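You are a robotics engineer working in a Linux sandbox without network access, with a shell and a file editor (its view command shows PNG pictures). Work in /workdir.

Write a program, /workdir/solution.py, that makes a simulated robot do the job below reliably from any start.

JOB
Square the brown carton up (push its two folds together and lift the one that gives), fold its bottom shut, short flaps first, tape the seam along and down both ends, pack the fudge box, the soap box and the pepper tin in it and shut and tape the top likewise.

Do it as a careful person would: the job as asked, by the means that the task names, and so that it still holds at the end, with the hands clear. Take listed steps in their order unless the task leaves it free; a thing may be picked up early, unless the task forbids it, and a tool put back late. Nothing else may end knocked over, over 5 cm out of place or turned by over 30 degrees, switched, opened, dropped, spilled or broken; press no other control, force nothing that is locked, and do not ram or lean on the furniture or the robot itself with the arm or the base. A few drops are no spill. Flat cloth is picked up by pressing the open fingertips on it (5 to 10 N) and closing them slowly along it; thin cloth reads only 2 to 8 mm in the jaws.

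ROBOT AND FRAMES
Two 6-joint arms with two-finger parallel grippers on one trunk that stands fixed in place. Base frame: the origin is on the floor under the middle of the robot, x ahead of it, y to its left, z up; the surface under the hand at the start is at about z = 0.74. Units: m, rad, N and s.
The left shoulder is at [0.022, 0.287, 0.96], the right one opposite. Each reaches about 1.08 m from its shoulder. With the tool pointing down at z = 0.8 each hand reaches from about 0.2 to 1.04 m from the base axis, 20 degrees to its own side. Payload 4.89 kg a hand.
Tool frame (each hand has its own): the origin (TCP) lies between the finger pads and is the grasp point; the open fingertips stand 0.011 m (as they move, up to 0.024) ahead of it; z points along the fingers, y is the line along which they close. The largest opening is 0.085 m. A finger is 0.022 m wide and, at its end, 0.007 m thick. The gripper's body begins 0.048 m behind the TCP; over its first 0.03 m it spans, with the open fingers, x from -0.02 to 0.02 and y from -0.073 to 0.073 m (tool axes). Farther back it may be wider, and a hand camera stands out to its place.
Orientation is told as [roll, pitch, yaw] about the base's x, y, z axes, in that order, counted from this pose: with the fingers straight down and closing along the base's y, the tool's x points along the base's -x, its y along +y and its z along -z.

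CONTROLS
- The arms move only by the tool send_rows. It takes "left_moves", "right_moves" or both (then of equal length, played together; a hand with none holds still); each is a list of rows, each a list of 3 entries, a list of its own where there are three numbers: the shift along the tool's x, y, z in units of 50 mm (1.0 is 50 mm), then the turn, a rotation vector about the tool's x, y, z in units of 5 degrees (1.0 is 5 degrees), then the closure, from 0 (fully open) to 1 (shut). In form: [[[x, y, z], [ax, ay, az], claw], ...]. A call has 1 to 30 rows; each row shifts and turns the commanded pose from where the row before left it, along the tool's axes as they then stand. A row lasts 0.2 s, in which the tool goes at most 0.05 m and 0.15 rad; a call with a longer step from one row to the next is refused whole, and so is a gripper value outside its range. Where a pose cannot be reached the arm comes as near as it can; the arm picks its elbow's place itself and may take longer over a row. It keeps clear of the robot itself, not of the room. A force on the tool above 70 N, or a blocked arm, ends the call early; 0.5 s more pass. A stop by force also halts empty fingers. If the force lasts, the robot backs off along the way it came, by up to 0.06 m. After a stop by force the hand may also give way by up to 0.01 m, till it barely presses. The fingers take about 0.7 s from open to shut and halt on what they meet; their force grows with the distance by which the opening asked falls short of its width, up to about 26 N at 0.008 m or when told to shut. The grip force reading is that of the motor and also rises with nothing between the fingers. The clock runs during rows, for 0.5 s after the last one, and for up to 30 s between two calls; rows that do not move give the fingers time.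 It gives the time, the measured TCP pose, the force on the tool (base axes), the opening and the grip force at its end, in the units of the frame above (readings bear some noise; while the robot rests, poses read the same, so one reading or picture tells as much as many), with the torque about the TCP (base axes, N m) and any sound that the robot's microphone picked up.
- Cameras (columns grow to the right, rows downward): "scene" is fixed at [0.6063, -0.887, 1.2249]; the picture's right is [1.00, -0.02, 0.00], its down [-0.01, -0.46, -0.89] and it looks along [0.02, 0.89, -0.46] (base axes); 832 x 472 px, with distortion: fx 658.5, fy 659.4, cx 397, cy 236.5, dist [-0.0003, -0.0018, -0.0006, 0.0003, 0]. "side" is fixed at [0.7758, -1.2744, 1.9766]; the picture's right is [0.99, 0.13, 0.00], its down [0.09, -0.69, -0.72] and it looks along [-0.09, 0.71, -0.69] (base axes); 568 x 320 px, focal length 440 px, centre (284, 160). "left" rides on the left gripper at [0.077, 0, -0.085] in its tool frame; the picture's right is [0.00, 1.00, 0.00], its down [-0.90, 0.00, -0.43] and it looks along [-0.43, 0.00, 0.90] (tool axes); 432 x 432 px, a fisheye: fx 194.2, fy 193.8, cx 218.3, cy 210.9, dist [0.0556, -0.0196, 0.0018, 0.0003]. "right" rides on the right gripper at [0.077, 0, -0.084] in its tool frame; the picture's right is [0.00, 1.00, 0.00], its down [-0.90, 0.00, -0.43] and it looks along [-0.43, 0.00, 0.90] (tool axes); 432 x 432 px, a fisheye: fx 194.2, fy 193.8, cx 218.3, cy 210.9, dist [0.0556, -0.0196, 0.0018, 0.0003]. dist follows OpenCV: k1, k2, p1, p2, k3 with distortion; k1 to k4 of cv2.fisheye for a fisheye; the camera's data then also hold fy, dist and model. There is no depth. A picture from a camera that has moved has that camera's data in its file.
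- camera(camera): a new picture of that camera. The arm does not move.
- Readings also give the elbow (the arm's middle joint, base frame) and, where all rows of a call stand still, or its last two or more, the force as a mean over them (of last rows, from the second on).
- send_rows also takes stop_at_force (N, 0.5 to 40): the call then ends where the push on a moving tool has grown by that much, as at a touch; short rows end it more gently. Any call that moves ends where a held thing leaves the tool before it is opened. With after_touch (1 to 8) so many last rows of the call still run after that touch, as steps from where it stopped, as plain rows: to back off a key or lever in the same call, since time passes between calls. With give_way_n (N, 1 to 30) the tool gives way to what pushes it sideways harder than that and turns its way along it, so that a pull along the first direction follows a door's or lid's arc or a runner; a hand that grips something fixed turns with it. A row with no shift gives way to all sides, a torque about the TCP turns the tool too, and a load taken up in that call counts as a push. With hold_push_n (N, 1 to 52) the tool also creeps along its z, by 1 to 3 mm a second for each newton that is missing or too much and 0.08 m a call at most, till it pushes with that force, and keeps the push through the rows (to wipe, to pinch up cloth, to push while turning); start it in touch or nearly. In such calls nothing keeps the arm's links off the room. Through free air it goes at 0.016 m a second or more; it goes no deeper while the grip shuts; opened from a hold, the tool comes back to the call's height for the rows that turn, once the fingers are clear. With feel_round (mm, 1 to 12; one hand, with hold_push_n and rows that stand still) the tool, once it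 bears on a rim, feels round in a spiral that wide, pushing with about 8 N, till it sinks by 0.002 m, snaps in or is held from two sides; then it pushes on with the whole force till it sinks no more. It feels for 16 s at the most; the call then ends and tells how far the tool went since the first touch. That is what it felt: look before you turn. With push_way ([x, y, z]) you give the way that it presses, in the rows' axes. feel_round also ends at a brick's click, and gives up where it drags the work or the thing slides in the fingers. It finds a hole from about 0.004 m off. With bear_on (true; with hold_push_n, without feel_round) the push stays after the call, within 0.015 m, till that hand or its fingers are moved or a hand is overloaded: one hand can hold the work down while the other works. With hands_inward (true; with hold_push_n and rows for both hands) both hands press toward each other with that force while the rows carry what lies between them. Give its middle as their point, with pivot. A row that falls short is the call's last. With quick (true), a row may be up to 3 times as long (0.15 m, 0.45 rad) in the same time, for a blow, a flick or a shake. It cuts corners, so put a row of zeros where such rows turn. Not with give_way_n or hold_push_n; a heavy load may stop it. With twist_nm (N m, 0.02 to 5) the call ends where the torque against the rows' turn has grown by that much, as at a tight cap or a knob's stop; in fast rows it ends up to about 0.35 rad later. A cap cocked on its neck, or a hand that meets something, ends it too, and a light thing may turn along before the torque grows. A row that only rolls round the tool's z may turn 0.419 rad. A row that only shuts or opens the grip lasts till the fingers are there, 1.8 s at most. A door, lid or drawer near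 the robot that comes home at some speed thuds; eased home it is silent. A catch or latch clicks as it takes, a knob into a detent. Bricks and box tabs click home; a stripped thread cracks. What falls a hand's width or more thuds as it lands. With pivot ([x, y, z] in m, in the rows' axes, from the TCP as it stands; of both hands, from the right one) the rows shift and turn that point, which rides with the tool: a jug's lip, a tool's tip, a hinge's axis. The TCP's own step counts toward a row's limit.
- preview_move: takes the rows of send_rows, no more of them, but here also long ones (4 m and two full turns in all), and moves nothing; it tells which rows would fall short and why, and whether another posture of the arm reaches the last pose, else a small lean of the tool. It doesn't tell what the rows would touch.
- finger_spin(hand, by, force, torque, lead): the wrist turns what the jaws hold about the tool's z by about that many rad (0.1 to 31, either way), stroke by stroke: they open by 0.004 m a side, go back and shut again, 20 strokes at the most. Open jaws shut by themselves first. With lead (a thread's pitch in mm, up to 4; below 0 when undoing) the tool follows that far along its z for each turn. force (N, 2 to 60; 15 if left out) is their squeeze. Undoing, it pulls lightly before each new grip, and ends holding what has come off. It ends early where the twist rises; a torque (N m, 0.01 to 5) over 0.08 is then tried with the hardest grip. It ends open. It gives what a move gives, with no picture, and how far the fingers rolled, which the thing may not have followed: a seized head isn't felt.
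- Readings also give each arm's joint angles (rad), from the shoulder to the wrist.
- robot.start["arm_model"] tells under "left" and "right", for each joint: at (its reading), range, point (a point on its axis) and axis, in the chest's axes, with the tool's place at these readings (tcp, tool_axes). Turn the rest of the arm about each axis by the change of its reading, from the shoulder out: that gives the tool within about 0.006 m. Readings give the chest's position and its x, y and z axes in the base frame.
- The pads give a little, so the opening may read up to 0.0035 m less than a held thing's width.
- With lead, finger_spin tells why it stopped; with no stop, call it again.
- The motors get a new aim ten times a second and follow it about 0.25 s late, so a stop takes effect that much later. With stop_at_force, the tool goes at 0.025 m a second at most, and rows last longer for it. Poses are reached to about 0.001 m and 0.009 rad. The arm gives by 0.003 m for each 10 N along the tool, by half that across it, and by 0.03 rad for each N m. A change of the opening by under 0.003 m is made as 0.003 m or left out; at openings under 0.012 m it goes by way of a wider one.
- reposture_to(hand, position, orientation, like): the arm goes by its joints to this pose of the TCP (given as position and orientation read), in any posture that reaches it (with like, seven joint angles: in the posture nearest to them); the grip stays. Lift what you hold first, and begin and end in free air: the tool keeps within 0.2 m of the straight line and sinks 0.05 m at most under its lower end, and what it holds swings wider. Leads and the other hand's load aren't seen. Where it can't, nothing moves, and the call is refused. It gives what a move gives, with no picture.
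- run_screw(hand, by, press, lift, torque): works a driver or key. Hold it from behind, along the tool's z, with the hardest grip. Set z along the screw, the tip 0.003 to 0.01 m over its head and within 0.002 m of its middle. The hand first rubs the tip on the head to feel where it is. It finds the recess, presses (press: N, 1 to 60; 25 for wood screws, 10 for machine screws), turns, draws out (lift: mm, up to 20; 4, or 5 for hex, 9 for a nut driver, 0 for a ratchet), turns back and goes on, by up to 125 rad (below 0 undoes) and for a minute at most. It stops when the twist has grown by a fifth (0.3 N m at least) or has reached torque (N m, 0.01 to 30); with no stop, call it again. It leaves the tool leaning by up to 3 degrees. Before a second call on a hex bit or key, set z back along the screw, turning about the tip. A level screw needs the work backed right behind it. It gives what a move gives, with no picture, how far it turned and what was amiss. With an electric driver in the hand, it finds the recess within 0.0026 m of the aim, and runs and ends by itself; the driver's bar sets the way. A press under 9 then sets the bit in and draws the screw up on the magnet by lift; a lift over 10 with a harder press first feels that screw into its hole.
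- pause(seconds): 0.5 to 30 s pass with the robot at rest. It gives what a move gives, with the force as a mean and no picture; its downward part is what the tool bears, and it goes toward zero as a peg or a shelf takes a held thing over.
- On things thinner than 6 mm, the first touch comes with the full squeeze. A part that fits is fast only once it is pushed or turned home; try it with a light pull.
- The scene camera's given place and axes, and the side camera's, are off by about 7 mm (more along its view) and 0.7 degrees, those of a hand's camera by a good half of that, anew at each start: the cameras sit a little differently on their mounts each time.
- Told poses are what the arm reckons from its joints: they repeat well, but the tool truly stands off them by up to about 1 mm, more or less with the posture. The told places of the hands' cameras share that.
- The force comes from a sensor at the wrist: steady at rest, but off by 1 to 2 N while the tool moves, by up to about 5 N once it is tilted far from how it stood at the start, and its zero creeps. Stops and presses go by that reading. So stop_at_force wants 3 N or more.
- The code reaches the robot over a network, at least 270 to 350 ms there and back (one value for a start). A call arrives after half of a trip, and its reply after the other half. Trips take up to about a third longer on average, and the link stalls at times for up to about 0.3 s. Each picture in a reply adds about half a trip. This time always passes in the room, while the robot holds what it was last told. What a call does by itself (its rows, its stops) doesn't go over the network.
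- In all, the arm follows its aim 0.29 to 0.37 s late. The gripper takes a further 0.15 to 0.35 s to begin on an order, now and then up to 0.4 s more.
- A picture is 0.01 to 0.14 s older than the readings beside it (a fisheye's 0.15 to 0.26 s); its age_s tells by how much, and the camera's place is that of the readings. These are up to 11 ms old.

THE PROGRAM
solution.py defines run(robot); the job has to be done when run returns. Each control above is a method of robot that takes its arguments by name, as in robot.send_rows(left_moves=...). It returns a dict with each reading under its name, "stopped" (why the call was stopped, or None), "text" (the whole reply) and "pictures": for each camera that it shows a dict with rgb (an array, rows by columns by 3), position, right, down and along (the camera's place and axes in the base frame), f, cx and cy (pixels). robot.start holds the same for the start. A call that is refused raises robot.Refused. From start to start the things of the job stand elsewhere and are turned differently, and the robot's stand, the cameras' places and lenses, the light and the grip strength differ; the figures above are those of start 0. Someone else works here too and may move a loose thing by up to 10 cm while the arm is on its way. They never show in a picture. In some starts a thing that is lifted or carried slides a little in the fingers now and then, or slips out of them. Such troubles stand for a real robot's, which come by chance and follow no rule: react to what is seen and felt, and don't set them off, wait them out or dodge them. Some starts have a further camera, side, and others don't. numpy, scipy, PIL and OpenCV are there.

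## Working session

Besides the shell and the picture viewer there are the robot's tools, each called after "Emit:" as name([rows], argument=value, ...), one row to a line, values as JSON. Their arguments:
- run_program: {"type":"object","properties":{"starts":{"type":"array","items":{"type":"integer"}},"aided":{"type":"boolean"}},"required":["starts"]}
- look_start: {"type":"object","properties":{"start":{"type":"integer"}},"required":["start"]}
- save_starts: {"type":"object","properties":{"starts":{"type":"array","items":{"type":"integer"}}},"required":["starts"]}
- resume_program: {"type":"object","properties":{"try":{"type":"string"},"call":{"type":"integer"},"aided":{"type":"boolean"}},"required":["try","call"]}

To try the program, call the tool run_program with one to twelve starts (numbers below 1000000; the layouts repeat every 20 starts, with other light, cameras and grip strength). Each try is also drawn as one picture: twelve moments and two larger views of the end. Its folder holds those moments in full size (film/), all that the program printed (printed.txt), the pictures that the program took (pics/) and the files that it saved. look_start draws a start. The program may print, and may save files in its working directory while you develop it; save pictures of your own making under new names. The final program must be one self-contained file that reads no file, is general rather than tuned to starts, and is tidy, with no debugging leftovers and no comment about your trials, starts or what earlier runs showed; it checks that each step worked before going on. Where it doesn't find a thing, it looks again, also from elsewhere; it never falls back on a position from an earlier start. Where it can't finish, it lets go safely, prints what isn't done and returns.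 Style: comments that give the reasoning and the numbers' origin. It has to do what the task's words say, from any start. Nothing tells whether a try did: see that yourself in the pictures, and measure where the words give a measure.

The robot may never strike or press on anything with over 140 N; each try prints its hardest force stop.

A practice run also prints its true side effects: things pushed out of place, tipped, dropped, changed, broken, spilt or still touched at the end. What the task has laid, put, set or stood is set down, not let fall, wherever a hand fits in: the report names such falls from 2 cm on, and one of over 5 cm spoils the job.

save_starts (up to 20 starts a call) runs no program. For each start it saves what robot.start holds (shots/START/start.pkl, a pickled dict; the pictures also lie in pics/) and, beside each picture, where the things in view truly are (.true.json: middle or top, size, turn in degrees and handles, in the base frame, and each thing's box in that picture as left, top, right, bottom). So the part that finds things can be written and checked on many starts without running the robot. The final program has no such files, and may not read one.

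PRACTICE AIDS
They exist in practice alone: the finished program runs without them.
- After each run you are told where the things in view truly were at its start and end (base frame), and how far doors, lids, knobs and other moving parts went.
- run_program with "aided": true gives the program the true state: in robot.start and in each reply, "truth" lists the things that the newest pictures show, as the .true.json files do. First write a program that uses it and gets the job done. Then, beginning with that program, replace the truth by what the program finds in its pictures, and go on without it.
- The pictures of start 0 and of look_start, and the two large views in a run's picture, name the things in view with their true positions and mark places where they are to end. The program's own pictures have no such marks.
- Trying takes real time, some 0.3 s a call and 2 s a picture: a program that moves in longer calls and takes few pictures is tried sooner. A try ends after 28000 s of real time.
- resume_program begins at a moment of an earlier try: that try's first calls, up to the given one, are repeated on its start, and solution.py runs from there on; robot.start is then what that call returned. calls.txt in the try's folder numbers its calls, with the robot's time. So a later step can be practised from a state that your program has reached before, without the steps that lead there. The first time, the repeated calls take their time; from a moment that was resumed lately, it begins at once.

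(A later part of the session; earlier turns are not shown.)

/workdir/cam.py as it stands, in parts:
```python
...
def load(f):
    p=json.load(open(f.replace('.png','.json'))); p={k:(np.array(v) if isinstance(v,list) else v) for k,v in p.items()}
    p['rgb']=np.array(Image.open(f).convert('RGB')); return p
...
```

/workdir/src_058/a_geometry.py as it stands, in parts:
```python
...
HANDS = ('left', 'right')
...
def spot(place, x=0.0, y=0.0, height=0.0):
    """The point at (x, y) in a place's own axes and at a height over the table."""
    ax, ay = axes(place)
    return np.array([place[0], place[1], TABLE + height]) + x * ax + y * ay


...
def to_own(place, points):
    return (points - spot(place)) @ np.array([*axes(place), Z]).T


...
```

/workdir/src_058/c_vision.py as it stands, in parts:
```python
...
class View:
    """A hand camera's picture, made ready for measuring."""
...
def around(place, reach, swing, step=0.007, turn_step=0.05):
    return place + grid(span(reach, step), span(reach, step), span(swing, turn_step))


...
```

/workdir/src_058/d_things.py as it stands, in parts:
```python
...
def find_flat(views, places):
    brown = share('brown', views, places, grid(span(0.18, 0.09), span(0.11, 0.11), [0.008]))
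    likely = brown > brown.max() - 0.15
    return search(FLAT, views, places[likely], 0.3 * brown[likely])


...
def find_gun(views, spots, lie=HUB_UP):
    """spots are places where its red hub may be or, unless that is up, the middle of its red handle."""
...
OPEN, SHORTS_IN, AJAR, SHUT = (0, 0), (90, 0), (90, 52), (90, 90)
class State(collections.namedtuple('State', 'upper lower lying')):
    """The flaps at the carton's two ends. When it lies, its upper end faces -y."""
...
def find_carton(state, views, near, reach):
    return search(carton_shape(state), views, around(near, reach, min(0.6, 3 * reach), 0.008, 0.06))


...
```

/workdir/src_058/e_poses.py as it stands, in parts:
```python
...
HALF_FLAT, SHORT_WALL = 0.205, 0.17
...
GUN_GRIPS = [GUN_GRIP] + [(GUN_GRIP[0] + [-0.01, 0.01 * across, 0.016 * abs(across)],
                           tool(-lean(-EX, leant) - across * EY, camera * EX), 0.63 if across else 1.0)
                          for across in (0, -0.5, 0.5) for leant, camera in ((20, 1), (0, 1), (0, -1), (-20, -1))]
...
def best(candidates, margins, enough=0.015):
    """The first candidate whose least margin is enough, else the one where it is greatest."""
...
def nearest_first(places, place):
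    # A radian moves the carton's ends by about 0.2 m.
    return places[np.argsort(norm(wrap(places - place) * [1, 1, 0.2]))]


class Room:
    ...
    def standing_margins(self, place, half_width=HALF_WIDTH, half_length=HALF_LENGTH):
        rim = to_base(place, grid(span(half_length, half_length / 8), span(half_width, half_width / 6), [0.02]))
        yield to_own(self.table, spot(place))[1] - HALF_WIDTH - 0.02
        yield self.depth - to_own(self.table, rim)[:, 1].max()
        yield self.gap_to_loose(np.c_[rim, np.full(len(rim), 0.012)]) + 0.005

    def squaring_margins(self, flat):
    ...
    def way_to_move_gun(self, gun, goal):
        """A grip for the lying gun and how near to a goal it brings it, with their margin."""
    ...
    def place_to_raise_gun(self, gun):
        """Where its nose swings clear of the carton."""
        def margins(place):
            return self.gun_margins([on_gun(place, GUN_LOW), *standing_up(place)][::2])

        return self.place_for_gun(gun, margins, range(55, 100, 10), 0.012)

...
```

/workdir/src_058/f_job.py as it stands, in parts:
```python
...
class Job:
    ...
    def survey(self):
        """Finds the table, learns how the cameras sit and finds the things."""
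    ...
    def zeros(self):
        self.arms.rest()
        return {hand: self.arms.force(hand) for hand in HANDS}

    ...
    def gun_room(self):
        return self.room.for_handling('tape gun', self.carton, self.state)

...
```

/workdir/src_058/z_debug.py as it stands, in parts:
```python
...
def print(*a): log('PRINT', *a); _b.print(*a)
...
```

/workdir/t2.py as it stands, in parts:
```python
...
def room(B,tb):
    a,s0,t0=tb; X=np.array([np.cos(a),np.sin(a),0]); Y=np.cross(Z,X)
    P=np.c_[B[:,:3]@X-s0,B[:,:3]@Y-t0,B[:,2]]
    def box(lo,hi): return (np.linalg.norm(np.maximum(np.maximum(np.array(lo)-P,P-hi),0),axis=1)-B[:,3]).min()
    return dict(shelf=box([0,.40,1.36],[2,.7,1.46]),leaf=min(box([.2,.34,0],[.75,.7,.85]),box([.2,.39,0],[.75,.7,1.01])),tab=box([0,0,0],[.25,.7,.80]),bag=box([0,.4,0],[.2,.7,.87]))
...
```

View /workdir/v/a.png

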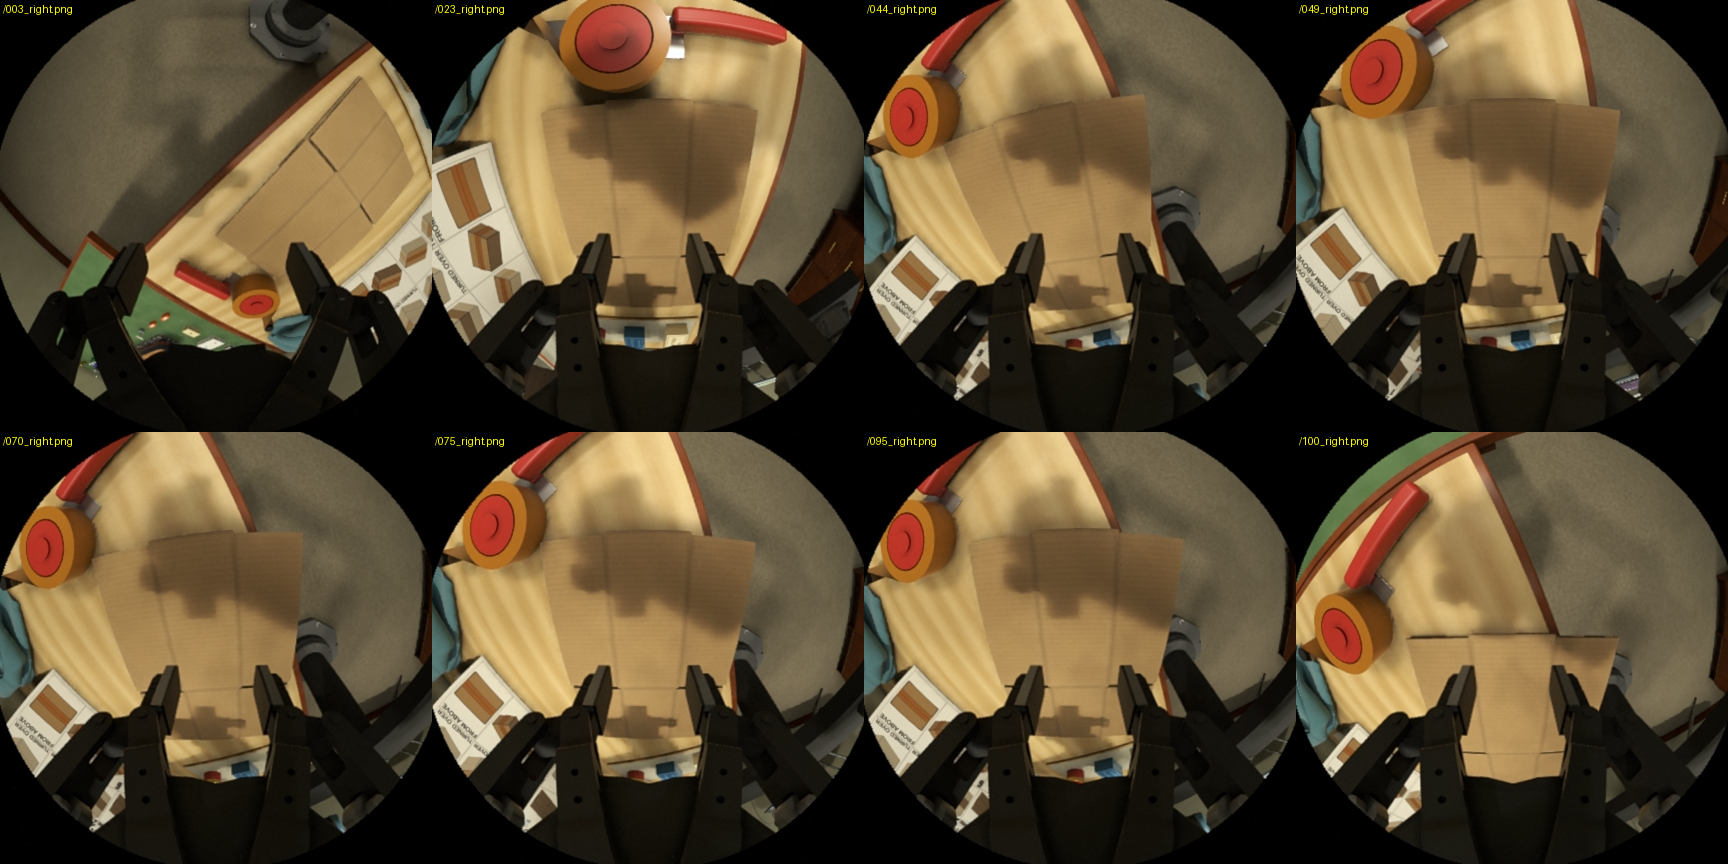

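View /workdir/v/b.png

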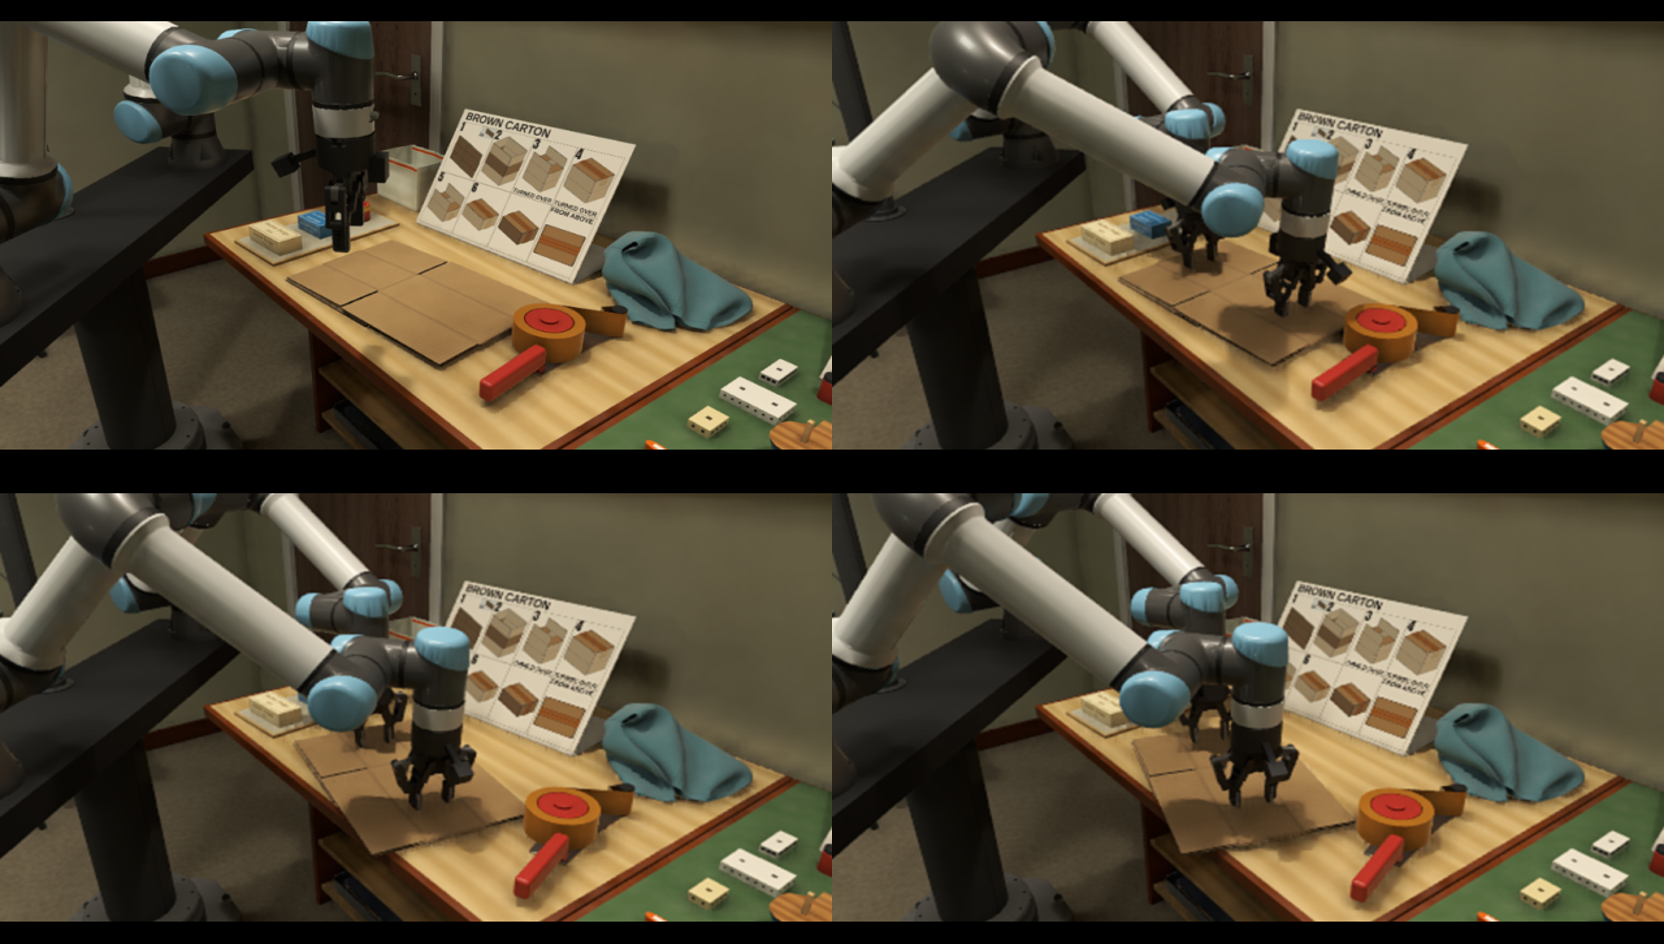

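```bash
cd /workdir; sed -n 396,546p src/e_poses.py; grep -n "def best" -A22 src/*.py | cut -d- -f2- | cut -c1-150; grep -n "def nearest_first\|def around" -A8 src/*.py | cut -c1-170; grep -n "def gun_balls" -A14 src/e_poses.py;  grep -n "def on_flat" -A8 src/e_poses.py; cat vt.py | head -50
```

```text
                      on_long_flaps(place, level + 0.075, -15), on_long_flaps(place, level, -15),
                      on_long_flaps(place, level, 90)):
            yield self.margin(poses, apart_by=0.02)

    def places_near(self, wish):
        spots = grid(np.arange(0.34, 0.57, 0.02), np.arange(0.11, 0.24, 0.02), rad(np.arange(-60, -9, 5)))
        places = np.c_[to_base(self.table, spots * [1, 1, 0])[:, :2], spots[:, 2]]
        return np.vstack([wish, nearest_first(places, wish)])

    def work_place(self, lower):
        """Best, the carton stands about mid-table with its length 25 degrees off the robot's ahead."""
        wish = np.r_[spot(self.table, 0.44, 0.15)[:2], rad(-25)]
        place, margin = best(self.places_near(wish), lambda place: self.work_margins(place, lower), 0.012)
        require(margin > -0.01, 'there is no room to work on the carton')
        return place

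    def carrying_plan(self, start, end, high, turned):
        """For both hands the way with the most upright pitch that has room, and the least margin."""
        pitches = sorted(range(-85, 35 - turned // 2, 5), key=lambda pitch: abs(pitch + turned / 2))
        keys = (11, -1, 0, 17, 2, 3, 4, 5, 6, 7, 9, 14) if turned else (-1, 0, 2, 17)
        ways, least = {}, 1.0
        for hand in HANDS[::-1]:
            first, last = (over_walls(place, level + 0.136)[hand] for place, level in (start, end))

            def margins(way):
                yield 1.0 if unbroken(hand, [first, way[0], way[11], way[-1], last]) else -1.0
                for k in keys:
                    yield self.margin({h: w[k] for h, w in {**ways, hand: way}.items()})

            ways[hand], margin = best((carrying(hand, pitch, start, end, high, turned) for pitch in pitches),
                                      margins, min(least, 0.015))
            least = min(least, margin)
            if least < -0.01:
                break
        return ways, least

    def landing(self, start, wish, level, high, turned):
        """Where to set the carton down: as near to a wish as both arms' reach allows."""
        def margins(place):
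            yield from self.standing_margins(place, 0.136 if level == HALF_WIDTH else HALF_WIDTH)
            yield self.margin(over_walls(place, level + 0.136))
            yield self.carrying_plan(start, (place, level), high, turned)[1]

        return best(self.places_near(wish)[:100], margins, 0.006)

    def turning_place(self, level, then, high):
        """Where the carton can be turned without moving it."""
        def margins(place):
            yield from self.standing_margins(place, 0.136)
            yield self.carrying_plan((place, level), (place, then), high, 90)[1]

        return best(self.places_near(np.r_[spot(self.table, 0.46, 0.17)[:2], rad(-50)]), margins, 0.012)[0]

    def watching(self, target, hands=HANDS, aside=50):
        """Cameras on a target from two sides, as far back as the room allows."""
        bearing = {'left': 0, 'right': aside}
        options = ({hand: vantage(hand, target, distance, tilt, bearing[hand] * part) for hand in hands}
                   for part in (1, 0.8, 0.5) for tilt in (42, 32) for distance in (0.42, 0.38, 0.33))
        return best(options, lambda poses: [self.margin(poses)])[0]

    def surveying(self):
        """Each camera over its half of the table, at three turns and tilts of the wrist."""
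        for tilt, bearing, roll in ((22, -40, -25), (22, 40, 25), (10, 0, 0)):
            options = ({hand: vantage(hand, spot(self.table, x, y), 0.35, tilt, bearing, roll)
                        for hand, x in zip(HANDS, (0.24, 0.66))} for y in (0.18, 0.14, 0.1, 0.06))
            yield best(options, lambda poses: [self.margin(poses)])[0]

    def way_to_pick(self, name, place, foot):
        """The turn of the hand, and how far aside of the middle it comes down, so that it has room."""
        def margins(way):
            for height in (foot, foot + 0.06, CARRY_HEIGHT):
                yield self.margin({'left': on_goods(name, way[0], height, way[1]) + (0,)})

        turns = span(np.pi, np.pi / 6) if name == 'pepper tin' else [0, np.pi]
        outward = unit(spot(place) - SHOULDER['left'])
        places = sorted((moved(place, yaw=yaw) for yaw in turns), key=lambda p: axes(p)[0] @ outward)
        return best(((p, aside) for aside in (0, -0.009, 0.009) for p in places), margins, 0.008)[0]

    def way_to_tip(self, name, lies, home, right):
        """Toppled goods are turned, where they lie or at their first place, till there is room to tip them lid up."""
        length, width, height = GOODS[name][1]

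        def ways():
            for side, (there, foot), turned, camera in itertools.product(
                    (-1, 1), (lies, home), sorted(span(5 * np.pi / 6, np.pi / 6), key=abs), (1, -1)):
                place = np.r_[there[:2], lies[0][2] + turned]
                above, grip = tipping_goods(name, *lies, side, camera)[:2]
                landed = to_base(place, grid(np.linspace(-1, 1, 3) * (length - width) / 2,
                                             [0, side * (width + height) / 2], [foot + 0.05]))
                yield ([above + (0.15,), shifted(grip, -0.002 * Z) + (0.15,), above,
                        *tipping_goods(name, place, foot, side, camera)], np.c_[landed, np.full(6, 0.6 * width)])

        def margins(way):
            yield min(self.gap_to_loose(way[1]), self.gap_to_fixed(way[1]))
            yield from self.way_margins('left', way[0], right=right)

        (way, _), margin = best(ways(), margins, 0.003)
        return way, margin

    def way_to_move_gun(self, gun, goal):
        """A grip for the lying gun and how near to a goal it brings it, with their margin."""
        def margins(way):
            grip, end = way
            poses = [on_gun(gun, 0.1, grip), *level_way(gun, end, 0, grip), on_gun(end, 0.1, grip)]
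            return self.way_margins('right', poses)

        ways = ((grip, gun + part * wrap(goal - gun)) for part in (1, 0.5, [1, 1, 0.1], 0.2) for grip in GUN_GRIPS)
        return best(ways, margins, 0.003)

    def way_to_touch(self, points):
        """Poses of the right hand with its fingertips at some points; leaning, it reaches farther."""
        home = unit((SHOULDER['right'] - points[0]) * [1, 1, 0])
        ways = ([tip_pose(point, lean(home, leant), turn(rad(camera) * Z) @ home, 0.85) for point in points]
                for leant in (0, 15, 30, 45) for camera in (180, 135, -135, 0))
        return best(ways, lambda way: self.way_margins('right', way), 0.003)

    def place_for_gun(self, gun, margins, yaws, enough):
        """The nearest place on the table's right part that has enough room."""
        spots = grid(np.arange(0.7, 0.85, 0.02), [0.14, 0.18, 0.22], rad(yaws))
        places = np.c_[to_base(self.table, spots * [1, 1, 0])[:, :2], self.table[2] + spots[:, 2]]
        return best(np.vstack([gun, nearest_first(places, gun)]), margins, enough)[0]

    def gun_margins(self, way):
        yield min(gap_to_blocks(gun_balls(pose), *self.carton) for pose in way)
        yield from self.way_margins('right', way)

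    def place_to_raise_gun(self, gun):
        """Where its nose swings clear of the carton."""
        def margins(place):
            return self.gun_margins([on_gun(place, GUN_LOW), *standing_up(place)][::2])

        return self.place_for_gun(gun, margins, range(55, 100, 10), 0.012)

    def place_to_right_gun(self, gun, lie):
        """Where a fallen gun can be turned onto its next side, and then lies well on the table."""
        def margins(place):
            if lie == HUB_DOWN:
                way = [on_gun(place, 0.1), on_gun(place), *onto_nose(place)]
                away = shifted(way[-1], -0.05 * way[-1][1][:, 2])
                q = joints('right', away)
                yield -1.0 if q is None else np.sin(q[4]) - 0.35    # a wrist whose axes line up has to whirl round
                yield 0.93 - to_own(self.table, to_base(place, lying(lie, GUN_HULL)))[:, 0].max()
                yield from self.gun_margins([shifted(away, 0.1 * Z), away, *way[::-1]])
            else:
                points, end = tipping(place, lie)
                x, y, _ = to_own(self.table, to_base(end, HUB))        # its weight is about there
                yield min(0.88 - x, y - 0.08)
                yield gap_to_blocks(gun_balls(on_gun(end)), *self.carton)
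                yield self.way_to_touch(points)[1]

        return self.place_for_gun(gun, margins, range(-180, 180, 15), 0.002)
src/e_poses.py:272:def best(candidates, margins, enough=0.015):
273-    """The first candidate whose least margin is enough, else the one where it is greatest."""
274-    choice, top = None, -np.inf
275-    for candidate in candidates:
276-        least = np.inf
277-        for margin in margins(candidate):
278-            least = min(least, margin)
279-            if least <= top:
280-                break
281-        if least > top:
282-            choice, top = candidate, least
283-        if top >= enough:
284-            break
285-    return choice, top
286-
287-
288-def nearest_first(places, place):
289-    # A radian moves the carton's ends by about 0.2 m.
290-    return places[np.argsort(norm(wrap(places - place) * [1, 1, 0.2]))]
291-
292-
293-class Room:
294-    """What the arms must keep clear of, and the choice of places to work at."""
src/c_vision.py:226:def around(place, reach, swing, step=0.007, turn_step=0.05):
src/c_vision.py-227-    return place + grid(span(reach, step), span(reach, step), span(swing, turn_step))
src/c_vision.py-228-
src/c_vision.py-229-
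src/c_vision.py-230-def calibrate(views):
src/c_vision.py-231-    """How one hand's camera truly sits, from its pictures at different turns of the wrist.
src/c_vision.py-232-
src/c_vision.py-233-    The pictures are drawn as maps of one level plane. A corner has to lie at the same
src/c_vision.py-234-    place in all of them, but for the parallax of its own height.
--
src/e_poses.py:288:def nearest_first(places, place):
src/e_poses.py-289-    # A radian moves the carton's ends by about 0.2 m.
src/e_poses.py-290-    return places[np.argsort(norm(wrap(places - place) * [1, 1, 0.2]))]
src/e_poses.py-291-
src/e_poses.py-292-
src/e_poses.py-293-class Room:
src/e_poses.py-294-    """What the arms must keep clear of, and the choice of places to work at."""
src/e_poses.py-295-
src/e_poses.py-296-    def __init__(self, table, depth=0.33):
170:def gun_balls(pose):
171-    return np.c_[of_gun(pose, GUN_BALLS[:, :3]), GUN_BALLS[:, 3]]
172-
173-
174-def standing_up(gun):
175-    """Half a turn about the hand's own axis takes the gun from its side to nose down.
176-
177-    It is heavy and the next table is near, so it stays low, where a fall does no harm.
178-    Only the nose is kept higher, since the tape's end would stick to the table.
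179-    """
180-    position, rotation = on_gun(gun)
181-    for angle in range(15, 181, 15):
182-        pose = position, rotation @ turn(-rad(angle) * Z)
183-        lowest = of_gun(pose, GUN_HULL)[:, 2].min() - TABLE
184-        yield shifted(pose, (np.interp(angle, [90, 150], [GUN_LOW, 0.045]) - lowest) * Z)
32:def on_flat(flat, height):
33-    """Both hands over the flat carton's walls, to slide it."""
34-    x = axes(flat)[0]
35-    return {hand: tip_pose(spot(flat, s * 0.12, 0, height), lean(s * x, 5), s * x) for hand, s in SIDE.items()}
36-
37-
38-def at_folds(flat, out, height=0.003):
39-    """Both hands beside the flat carton's two folds, the cameras turned away from it."""
40-    x = axes(flat)[0]
# offline helpers for vision tests
import pickle,json,glob,time,sys,numpy as np,cv2
from PIL import Image
G={}
for f in sorted(glob.glob('/workdir/src/[a-e]_*.py')): exec(compile(open(f).read(),f,'exec'),globals())
np.set_printoptions(precision=3,suppress=True,linewidth=200)
def start(k):
    S=pickle.load(open(f'/workdir/shots/{k}/start.pkl','rb')); T={}
    for f in glob.glob(f'/workdir/shots/{k}/pics/*.true.json'):
        for t in json.load(open(f))['things']: T[t['name']]=t
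    return S,T,[View(S['pictures'][h]) for h in HANDS]
def pic(f):
    p=json.load(open(f.replace('.png','.json'))); p['rgb']=np.array(Image.open(f).convert('RGB')); return View(p)
def tp(t): return np.r_[t['centre'][:2],rad(t['yaw'])]
def err(p,t,period=2*np.pi): return np.r_[(p-t)[:2]*1e3,deg(wrap(p[2]-t[2],period))].round(1)
def draw(view,items,s=2,mask=False):
    im=np.array(view.picture['rgb'])
    if mask: im[view.clear<.5]=im[view.clear<.5]//2+np.array([0,0,70],np.uint8)
    im=cv2.resize(im,None,fx=s,fy=s,interpolation=cv2.INTER_CUBIC)
    for shape,place in items:
        seen=shape.seen_from(to_own(place,view.eye)); m,a,n=shape.lay(view,place,seen)
        for p,d in zip(m,a): cv2.line(im,tuple(np.int32(((p-d*.6+.5)*s-.5)*16)),tuple(np.int32(((p+d*.6+.5)*s-.5)*16)),(0,255,0),1,cv2.LINE_AA,4)
    return im
def sheet(ims,cols,f='/workdir/v/a.png'):
    ims=list(ims); ims+=[ims[0]*0]*(-len(ims)%cols)
    Image.fromarray(np.vstack([np.hstack(ims[i:i+cols]) for i in range(0,len(ims),cols)])).save(f)
def flatview(v,p,z,xr,yr,res,xs=(),ys=()):
    X,Y=np.meshgrid(np.arange(xr[0],xr[1],res),np.arange(yr[1],yr[0],-res))
    P=to_base(p,np.stack([X,Y,X*0+z],-1)); im=sample(np.array(v.picture['rgb']),v.pixels(P)).copy()
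    for x in xs: im[::5,int((x-xr[0])/res)]=(0,255,255)
    for y in ys: im[int((yr[1]-y)/res),::5]=(0,255,255)
    return im
def layout(k):
    l=pickle.load(open('/workdir/v/layouts.pkl','rb'))[k]; r=Room(l['table'],l['free']); r.gun=l['gun']; r.goods={n:l[n] for n in GOODS}
    r.board=np.r_[l['soap box'][:2],l['fudge box'][2]]; return r,l
def seen(run):
    """records of a dev run: dict(n,name,where,near,found,true,upper,lower,lying,views)"""
    run=glob.glob('/workdir/runs/'+run+'*')[0]; R=pickle.load(open(run+'/seen.pkl','rb'))
    calls=[l.split() for l in open(run+'/calls.txt')]; cams=[int(c[0]) for c in calls if c[3]=='camera']
    pics=[f for f in sorted(glob.glob(run+'/pics/*.png'),key=lambda f:int(f.split('/')[-1].split('_')[0])) if not f.split('/')[-1].startswith('000_')]
    cams=cams[len(cams)-len(pics):]; out=[]
    for n,name,where,near,found,true,upper,lower,lying,mounts,wood,*extra in R:
        fs=[]; k=n
        while k in cams: fs.insert(0,pics[cams.index(k)]); k-=1
        out.append(dict(n=n,name=name,where=where,near=near,found=found,true=true,upper=upper,lower=lower,lying=lying,files=fs,extra=extra and extra[0],state=State(upper,lower,lying),mounts=mounts,wood=wood))
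    return out
def views(rec):
    V=[]
    for f in rec['files']:
        v=pic(f); v.remount(rec['mounts']['left' if 'left' in f.split('/')[-1] else 'right']); v.wood=rec['wood']; V.append(v)
```

```bash
cd /workdir; cat > rp.py <<'E'
# offline: the survey of a finished run, from its pictures
from vt import *
exec(compile(open('/workdir/src/f_job.py').read(),'f','exec'),globals())
import types
def raw(f):
    p=json.load(open(f.replace('.png','.json'))); p['rgb']=np.array(Image.open(f).convert('RGB')); return p
def files(run): return [f for f in sorted(glob.glob('/workdir/runs/'+run+'/pics/*.png'),key=lambda f:int(f.split('/')[-1].split('_')[0])) if not f.split('/')[-1].startswith('000_')]
def surveyed(run):
    F=files(run); it=iter(F)
    j=Job.__new__(Job); j.mounts=dict.fromkeys(HANDS,np.zeros(6)); j.wood=None
    j.arms=types.SimpleNamespace(travel=lambda **k:None)
    j.look=lambda hands=HANDS:[View(raw(next(it)),j.mounts[h],j.wood) for h in hands]
    j.survey(); j.run=run
    j.v=lambda *ns:[View(raw(f),j.mounts['left' if 'left' in f.split('/')[-1] else 'right'],j.wood) for f in F if int(f.split('/')[-1].split('_')[0]) in ns]
    return j
E
cat > t1.py <<'E'
from rp import *
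j=surveyed('058_start557'); r=j.room
print('table',r.table,r.depth,'gun',r.gun,'flat',j.flat,'board',r.board)
fl=j.flat
for ns in ((22,23),(43,44),(48,49),(69,70),(74,75),(94,95),(99,100)):
    V=j.v(*ns); fl,s=j.find_flat(V,fl,0.12); g=j.find_gun(V[1:],r.gun,0.1)
    print(ns,fl,s,g,np.array(list(r.squaring_margins(fl))))
    if min(r.squaring_margins(fl))<=0:
        goal, margin = best(nearest_first(around(fl, 0.12, 0.5, 0.015, 0.1), fl), r.squaring_margins, 0.008)
        print('   goal',goal,margin,[round(float(list(r.standing_margins(p,0.135,HALF_FLAT))[2]),3) for p in np.linspace(fl,goal,7)])
print([f.split('/')[-1] for f in files('058_start557')][36:80])
E
time python3 t1.py; grep -n "GUN_BALLS\|GUN_HULL\|GUN_GRIPS\|^GUN_GRIP\|^HUB" -A3 src/d_things.py src/e_poses.py | head -60 | cut -c1-170
```

```text
table [ 0.229  0.06  -0.787] 0.42000000000000015 gun [ 0.927 -0.338  0.921] flat [ 0.713 -0.154 -0.691] board [0.477 0.089 2.428]
(22, 23) [ 0.713 -0.156 -0.693] True (array([ 0.927, -0.341,  0.927]), np.True_) [ 0.081  0.076  0.001 -0.06   0.046  0.001  0.05   0.074  0.072]
   goal [ 0.683 -0.216 -1.193] 0.009783883362064944 [0.001, -0.007, -0.017, -0.031, -0.036, -0.014, 0.01]
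(43, 44) [ 0.699 -0.2   -1.005] True (array([ 0.944, -0.374,  0.928]), np.True_) [ 0.04   0.095 -0.044  0.05   0.078  0.026  0.044  0.059  0.09 ]
   goal [ 0.684 -0.215 -1.205] 0.010713543927116143 [-0.044, -0.037, -0.027, -0.017, -0.007, 0.001, 0.011]
(48, 49) [ 0.699 -0.2   -1.003] True (array([ 0.944, -0.374,  0.937]), np.True_) [ 0.04   0.095 -0.044  0.049  0.078  0.026  0.044  0.059  0.09 ]
   goal [ 0.684 -0.215 -1.203] 0.010083435191557303 [-0.044, -0.037, -0.028, -0.018, -0.008, 0.001, 0.01]
(69, 70) [ 0.694 -0.208 -1.11 ] True (array([ 0.954, -0.379,  1.118]), np.True_) [ 0.031  0.087 -0.018  0.059  0.085  0.032  0.044  0.058  0.09 ]
   goal [ 0.679 -0.208 -1.21 ] 0.013241431297063903 [-0.018, -0.012, -0.007, -0.002, 0.003, 0.008, 0.013]
(74, 75) [ 0.694 -0.208 -1.107] True (array([ 0.946, -0.377,  0.928]), np.True_) [ 0.031  0.088 -0.018  0.058  0.085  0.032  0.044  0.058  0.09 ]
   goal [ 0.679 -0.208 -1.207] 0.012541785050075267 [-0.018, -0.013, -0.008, -0.003, 0.002, 0.007, 0.013]
(94, 95) [ 0.682 -0.208 -1.187] True (array([ 0.945, -0.376,  0.908]), np.True_) [0.023 0.084 0.006 0.081 0.09  0.032 0.046 0.056 0.09 ]
(99, 100) [ 0.683 -0.21  -1.191] True (array([ 0.953, -0.381,  1.127]), np.True_) [0.022 0.085 0.007 0.084 0.09  0.032 0.046 0.055 0.09 ]
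['181_left.png', '183_right.png', '193_left.png', '194_right.png', '198_right.png', '201_right.png', '213_right.png', '225_right.png', '237_right.png', '254_left.png', '255_right.png', '264_left.png', '265_right.png', '269_right.png', '280_right.png', '292_right.png', '304_right.png', '320_left.png', '321_right.png', '330_left.png', '331_right.png', '334_right.png', '346_right.png', '357_right.png', '369_right.png', '385_left.png', '386_right.png', '395_left.png', '396_right.png', '399_right.png', '411_right.png', '422_right.png', '434_right.png', '450_left.png', '451_right.png', '460_left.png', '461_right.png', '464_right.png', '476_right.png', '487_right.png', '499_right.png', '514_left.png', '515_right.png', '525_left.png']
src/d_things.py:32:GUN_HULL = np.vstack([points for z in (-GUN_MID, GUN_MID) for points in (
src/d_things.py-33-    circle(0.053, z, *HUB[:2]), circle(0.014, z, *ROLLER[:2]), rectangle(0.125, 0.019, z / 2, *HANDLE[:2]))])
src/d_things.py-34-# How it may lie after a fall: rolled about its handle, and with its nose raised, by so many degrees.
src/d_things.py:35:HUB_UP, HUB_DOWN, ON_NOSE = (0, 0), (180, 0), (-90, -45)
src/d_things.py-36-LIES = HUB_UP, HUB_DOWN, ON_NOSE, (-90, 21.6), (90, 7.4)       # the last two rest on the handle's end
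src/d_things.py-37-
src/d_things.py-38-
--
src/d_things.py:44:    return turned(np.array(points, float)) - turned(GUN_HULL)[:, 2].min() * Z
src/d_things.py-45-
src/d_things.py-46-
src/d_things.py-47-def prism(lower, upper):
--
src/e_poses.py:142:GUN_GRIP = np.array([-0.052, -0.017, 0.002]), tool(EX - Z, EX + Z), 1.0
src/e_poses.py-143-# Where that grip is out of reach, another one slides the gun. A hand that leans 27 degrees across
src/e_poses.py-144-# the handle reaches 0.1 m farther; its jaws stay 0.033 m apart, or they would tip the gun.
src/e_poses.py:145:GUN_GRIPS = [GUN_GRIP] + [(GUN_GRIP[0] + [-0.01, 0.01 * across, 0.016 * abs(across)],
src/e_poses.py-146-                           tool(-lean(-EX, leant) - across * EY, camera * EX), 0.63 if across else 1.0)
src/e_poses.py-147-                          for across in (0, -0.5, 0.5) for leant, camera in ((20, 1), (0, 1), (0, -1), (-20, -1))]
src/e_poses.py:148:GUN_BALLS = np.array([[u, -0.017, 0, 0.017] for u in np.arange(-0.14, -0.02, 0.02)]
src/e_poses.py-149-                     + [[0.038, 0.01, 0, 0.058], [0.105, -0.028, 0, 0.025], [0.135, -0.045, 0, 0.022]])
src/e_poses.py-150-GUN_LOW = 0.012     # how high it is carried
src/e_poses.py-151-# The nose's angle from straight down, towards +x. The blade follows the roller and touches
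--
src/e_poses.py:171:    return np.c_[of_gun(pose, GUN_BALLS[:, :3]), GUN_BALLS[:, 3]]
src/e_poses.py-172-
src/e_poses.py-173-
src/e_poses.py-174-def standing_up(gun):
--
src/e_poses.py:183:        lowest = of_gun(pose, GUN_HULL)[:, 2].min() - TABLE
src/e_poses.py-184-        yield shifted(pose, (np.interp(angle, [90, 150], [GUN_LOW, 0.045]) - lowest) * Z)
src/e_poses.py-185-
src/e_poses.py-186-
--
src/e_poses.py:190:    hull = to_base(gun, lying(HUB_DOWN, GUN_HULL)) - middle
src/e_poses.py-191-    x, y = axes(gun)
src/e_poses.py-192-    for part in np.linspace(0, 1, 7)[1:]:
src/e_poses.py-193-        q = turn(-rad(ON_NOSE[1]) * part * y) @ turn(rad(90) * part * x)
--
src/e_poses.py:502:        ways = ((grip, gun + part * wrap(goal - gun)) for part in (1, 0.5, [1, 1, 0.1], 0.2) for grip in GUN_GRIPS)
src/e_poses.py-503-        return best(ways, margins, 0.003)
src/e_poses.py-504-
src/e_poses.py-505-    def way_to_touch(self, points):
--
src/e_poses.py:537:                yield 0.93 - to_own(self.table, to_base(place, lying(lie, GUN_HULL)))[:, 0].max()
src/e_poses.py-538-                yield from self.gun_margins([shifted(away, 0.1 * Z), away, *way[::-1]])
src/e_poses.py-539-            else:
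src/e_poses.py-540-                points, end = tipping(place, lie)
real	0m20.205s
user	0m19.655s
sys	0m0.696s
```

```bash
cd /workdir; cat > t1.py <<'E'
from rp import *
j=surveyed('058_start557'); r=j.room
j.state=State(AJAR,OPEN,False)
V=j.v(193,194); j.carton,s=find_carton(j.state._replace(upper=SHUT),V,np.array([0.59,-0.108,-0.5]),0.1); print(j.carton,s)
g=np.array([0.945,-0.376,0.92])
for n in (198,201,213,225,237,269,280,292,304,334,346):
    g,s=j.find_gun(j.v(n),g,0.1); room=j.gun_room()
    place=room.place_to_raise_gun(g); (grip,goal),m=room.way_to_move_gun(g,place)
    k=[i for i,x in enumerate(GUN_GRIPS) if x is grip][0]
    print(n,g,s,'own',to_own(r.table,spot(g))[:2],'place',place,'grip',k,'goal',goal,round(m,4))
E
time python3 t1.py; sed -n 183,235p runs/058_start557/calls.txt | tr '\n' ';' | cut -c1-1500; sed -n 152,170p src/e_poses.py
```

```text
[ 0.607 -0.123 -0.511] 0.5951408653819642
198 [ 0.958 -0.38   1.117] True own [0.826 0.206] place [ 0.958 -0.38   1.117] grip 1 goal [ 0.958 -0.38   1.117] 0.0158
201 [ 0.958 -0.381  1.121] True own [0.827 0.205] place [ 0.958 -0.381  1.121] grip 1 goal [ 0.958 -0.381  1.121] 0.0154
213 [ 0.96  -0.381  1.098] True own [0.828 0.207] place [ 0.96  -0.381  1.098] grip 1 goal [ 0.96  -0.381  1.098] 0.0154
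225 [ 0.962 -0.381  1.102] True own [0.83  0.208] place [ 0.978 -0.379  0.871] grip 1 goal [ 0.978 -0.379  0.871] 0.0147
237 [ 0.979 -0.383  0.884] True own [0.844 0.218] place [ 0.979 -0.383  0.884] grip 1 goal [ 0.979 -0.383  0.884] 0.0151
269 [ 0.981 -0.383  0.909] True own [0.845 0.22 ] place [ 0.978 -0.379  0.871] grip 1 goal [ 0.978 -0.379  0.871] 0.0143
280 [ 0.981 -0.381  0.879] True own [0.844 0.221] place [ 0.981 -0.381  0.879] grip 1 goal [ 0.981 -0.381  0.879] 0.0152
292 [ 0.983 -0.382  0.901] True own [0.845 0.222] place [ 0.983 -0.382  0.901] grip 1 goal [ 0.983 -0.382  0.901] 0.0143
304 [ 0.979 -0.381  0.895] True own [0.842 0.219] place [ 0.979 -0.381  0.895] grip 1 goal [ 0.979 -0.381  0.895] 0.0154
334 [ 0.984 -0.381  0.902] True own [0.845 0.223] place [ 0.978 -0.379  0.871] grip 1 goal [ 0.978 -0.379  0.871] 0.0142
346 [ 0.979 -0.382  0.89 ] True own [0.843 0.219] place [ 0.979 -0.382  0.89 ] grip 1 goal [ 0.979 -0.382  0.89 ] 0.0153
183 378.3 s send_rows;184 380.6 s send_rows;185 382.2 s send_rows;186 384.2 s send_rows;187 385.6 s send_rows;188 387.0 s send_rows;189 388.4 s pause;190 388.8 s camera;191 390.6 s send_rows;192 392.2 s send_rows;193 396.0 s send_rows;194 397.8 s send_rows;195 400.1 s send_rows;196 401.9 s send_rows;197 403.9 s send_rows;198 405.3 s send_rows;199 407.2 s send_rows;200 408.5 s pause;201 408.8 s camera;202 411.1 s send_rows;203 412.5 s send_rows;204 416.3 s send_rows;205 418.8 s send_rows;206 421.0 s send_rows;207 422.9 s send_rows;208 424.9 s send_rows;209 426.3 s send_rows;210 428.2 s send_rows;211 429.4 s send_rows;212 432.2 s send_rows;213 437.1 s send_rows;214 440.4 s send_rows;215 441.7 s pause;216 442.1 s camera;217 442.6 s camera;218 444.5 s pause;219 449.3 s send_rows;220 450.7 s send_rows;221 452.1 s send_rows;222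 453.6 s send_rows;223 455.0 s send_rows;224 456.2 s send_rows;225 457.5 s pause;226 457.9 s camera;227 458.4 s camera;228 466.0 s send_rows;229 467.3 s pause;230 467.7 s camera;231 469.6 s send_rows;232 471.1 s send_rows;233 474.9 s send_rows;234 477.4 s send_rows;235 479.6 s send_rows;
# a wall at 42 degrees or less; it clears the carton's edge from 56 on.
NOSE_START, NOSE_END, NOSE_CUT = -10, 58, 38


def on_gun(gun, above=0.0, grip=GUN_GRIP):
    frame = np.array([*axes(gun), Z]).T
    return spot(gun, 0, 0, GUN_MID + above) + frame @ grip[0], frame @ grip[1]


def level_way(gun, goal, above, grip=GUN_GRIP):
    return [on_gun(gun + part * wrap(goal - gun), above, grip) for part in np.linspace(0, 1, 6)]


def of_gun(pose, points):
    """Where points of the gun are while the hand holds it at a pose."""
    return pose[0] + (points - GUN_GRIP[0]) @ (pose[1] @ GUN_GRIP[1].T).T


def gun_balls(pose):
real	0m15.451s
user	0m15.005s
sys	0m0.668s
```

```bash
cd /workdir; python3 - <<'E'
from PIL import Image,ImageDraw
import glob
im=Image.new('RGB',(432*4,432*2)); d=ImageDraw.Draw(im)
for i,n in enumerate((198,201,213,225,237,269,280,292)):
    f=f'runs/058_start557/pics/{n}_right.png'
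    im.paste(Image.open(f),(432*(i%4),432*(i//4))); d.text((432*(i%4)+3,432*(i//4)+3),f[-14:],fill='yellow')
im.save('v/a.png')
E
```

```text
(no output)
```

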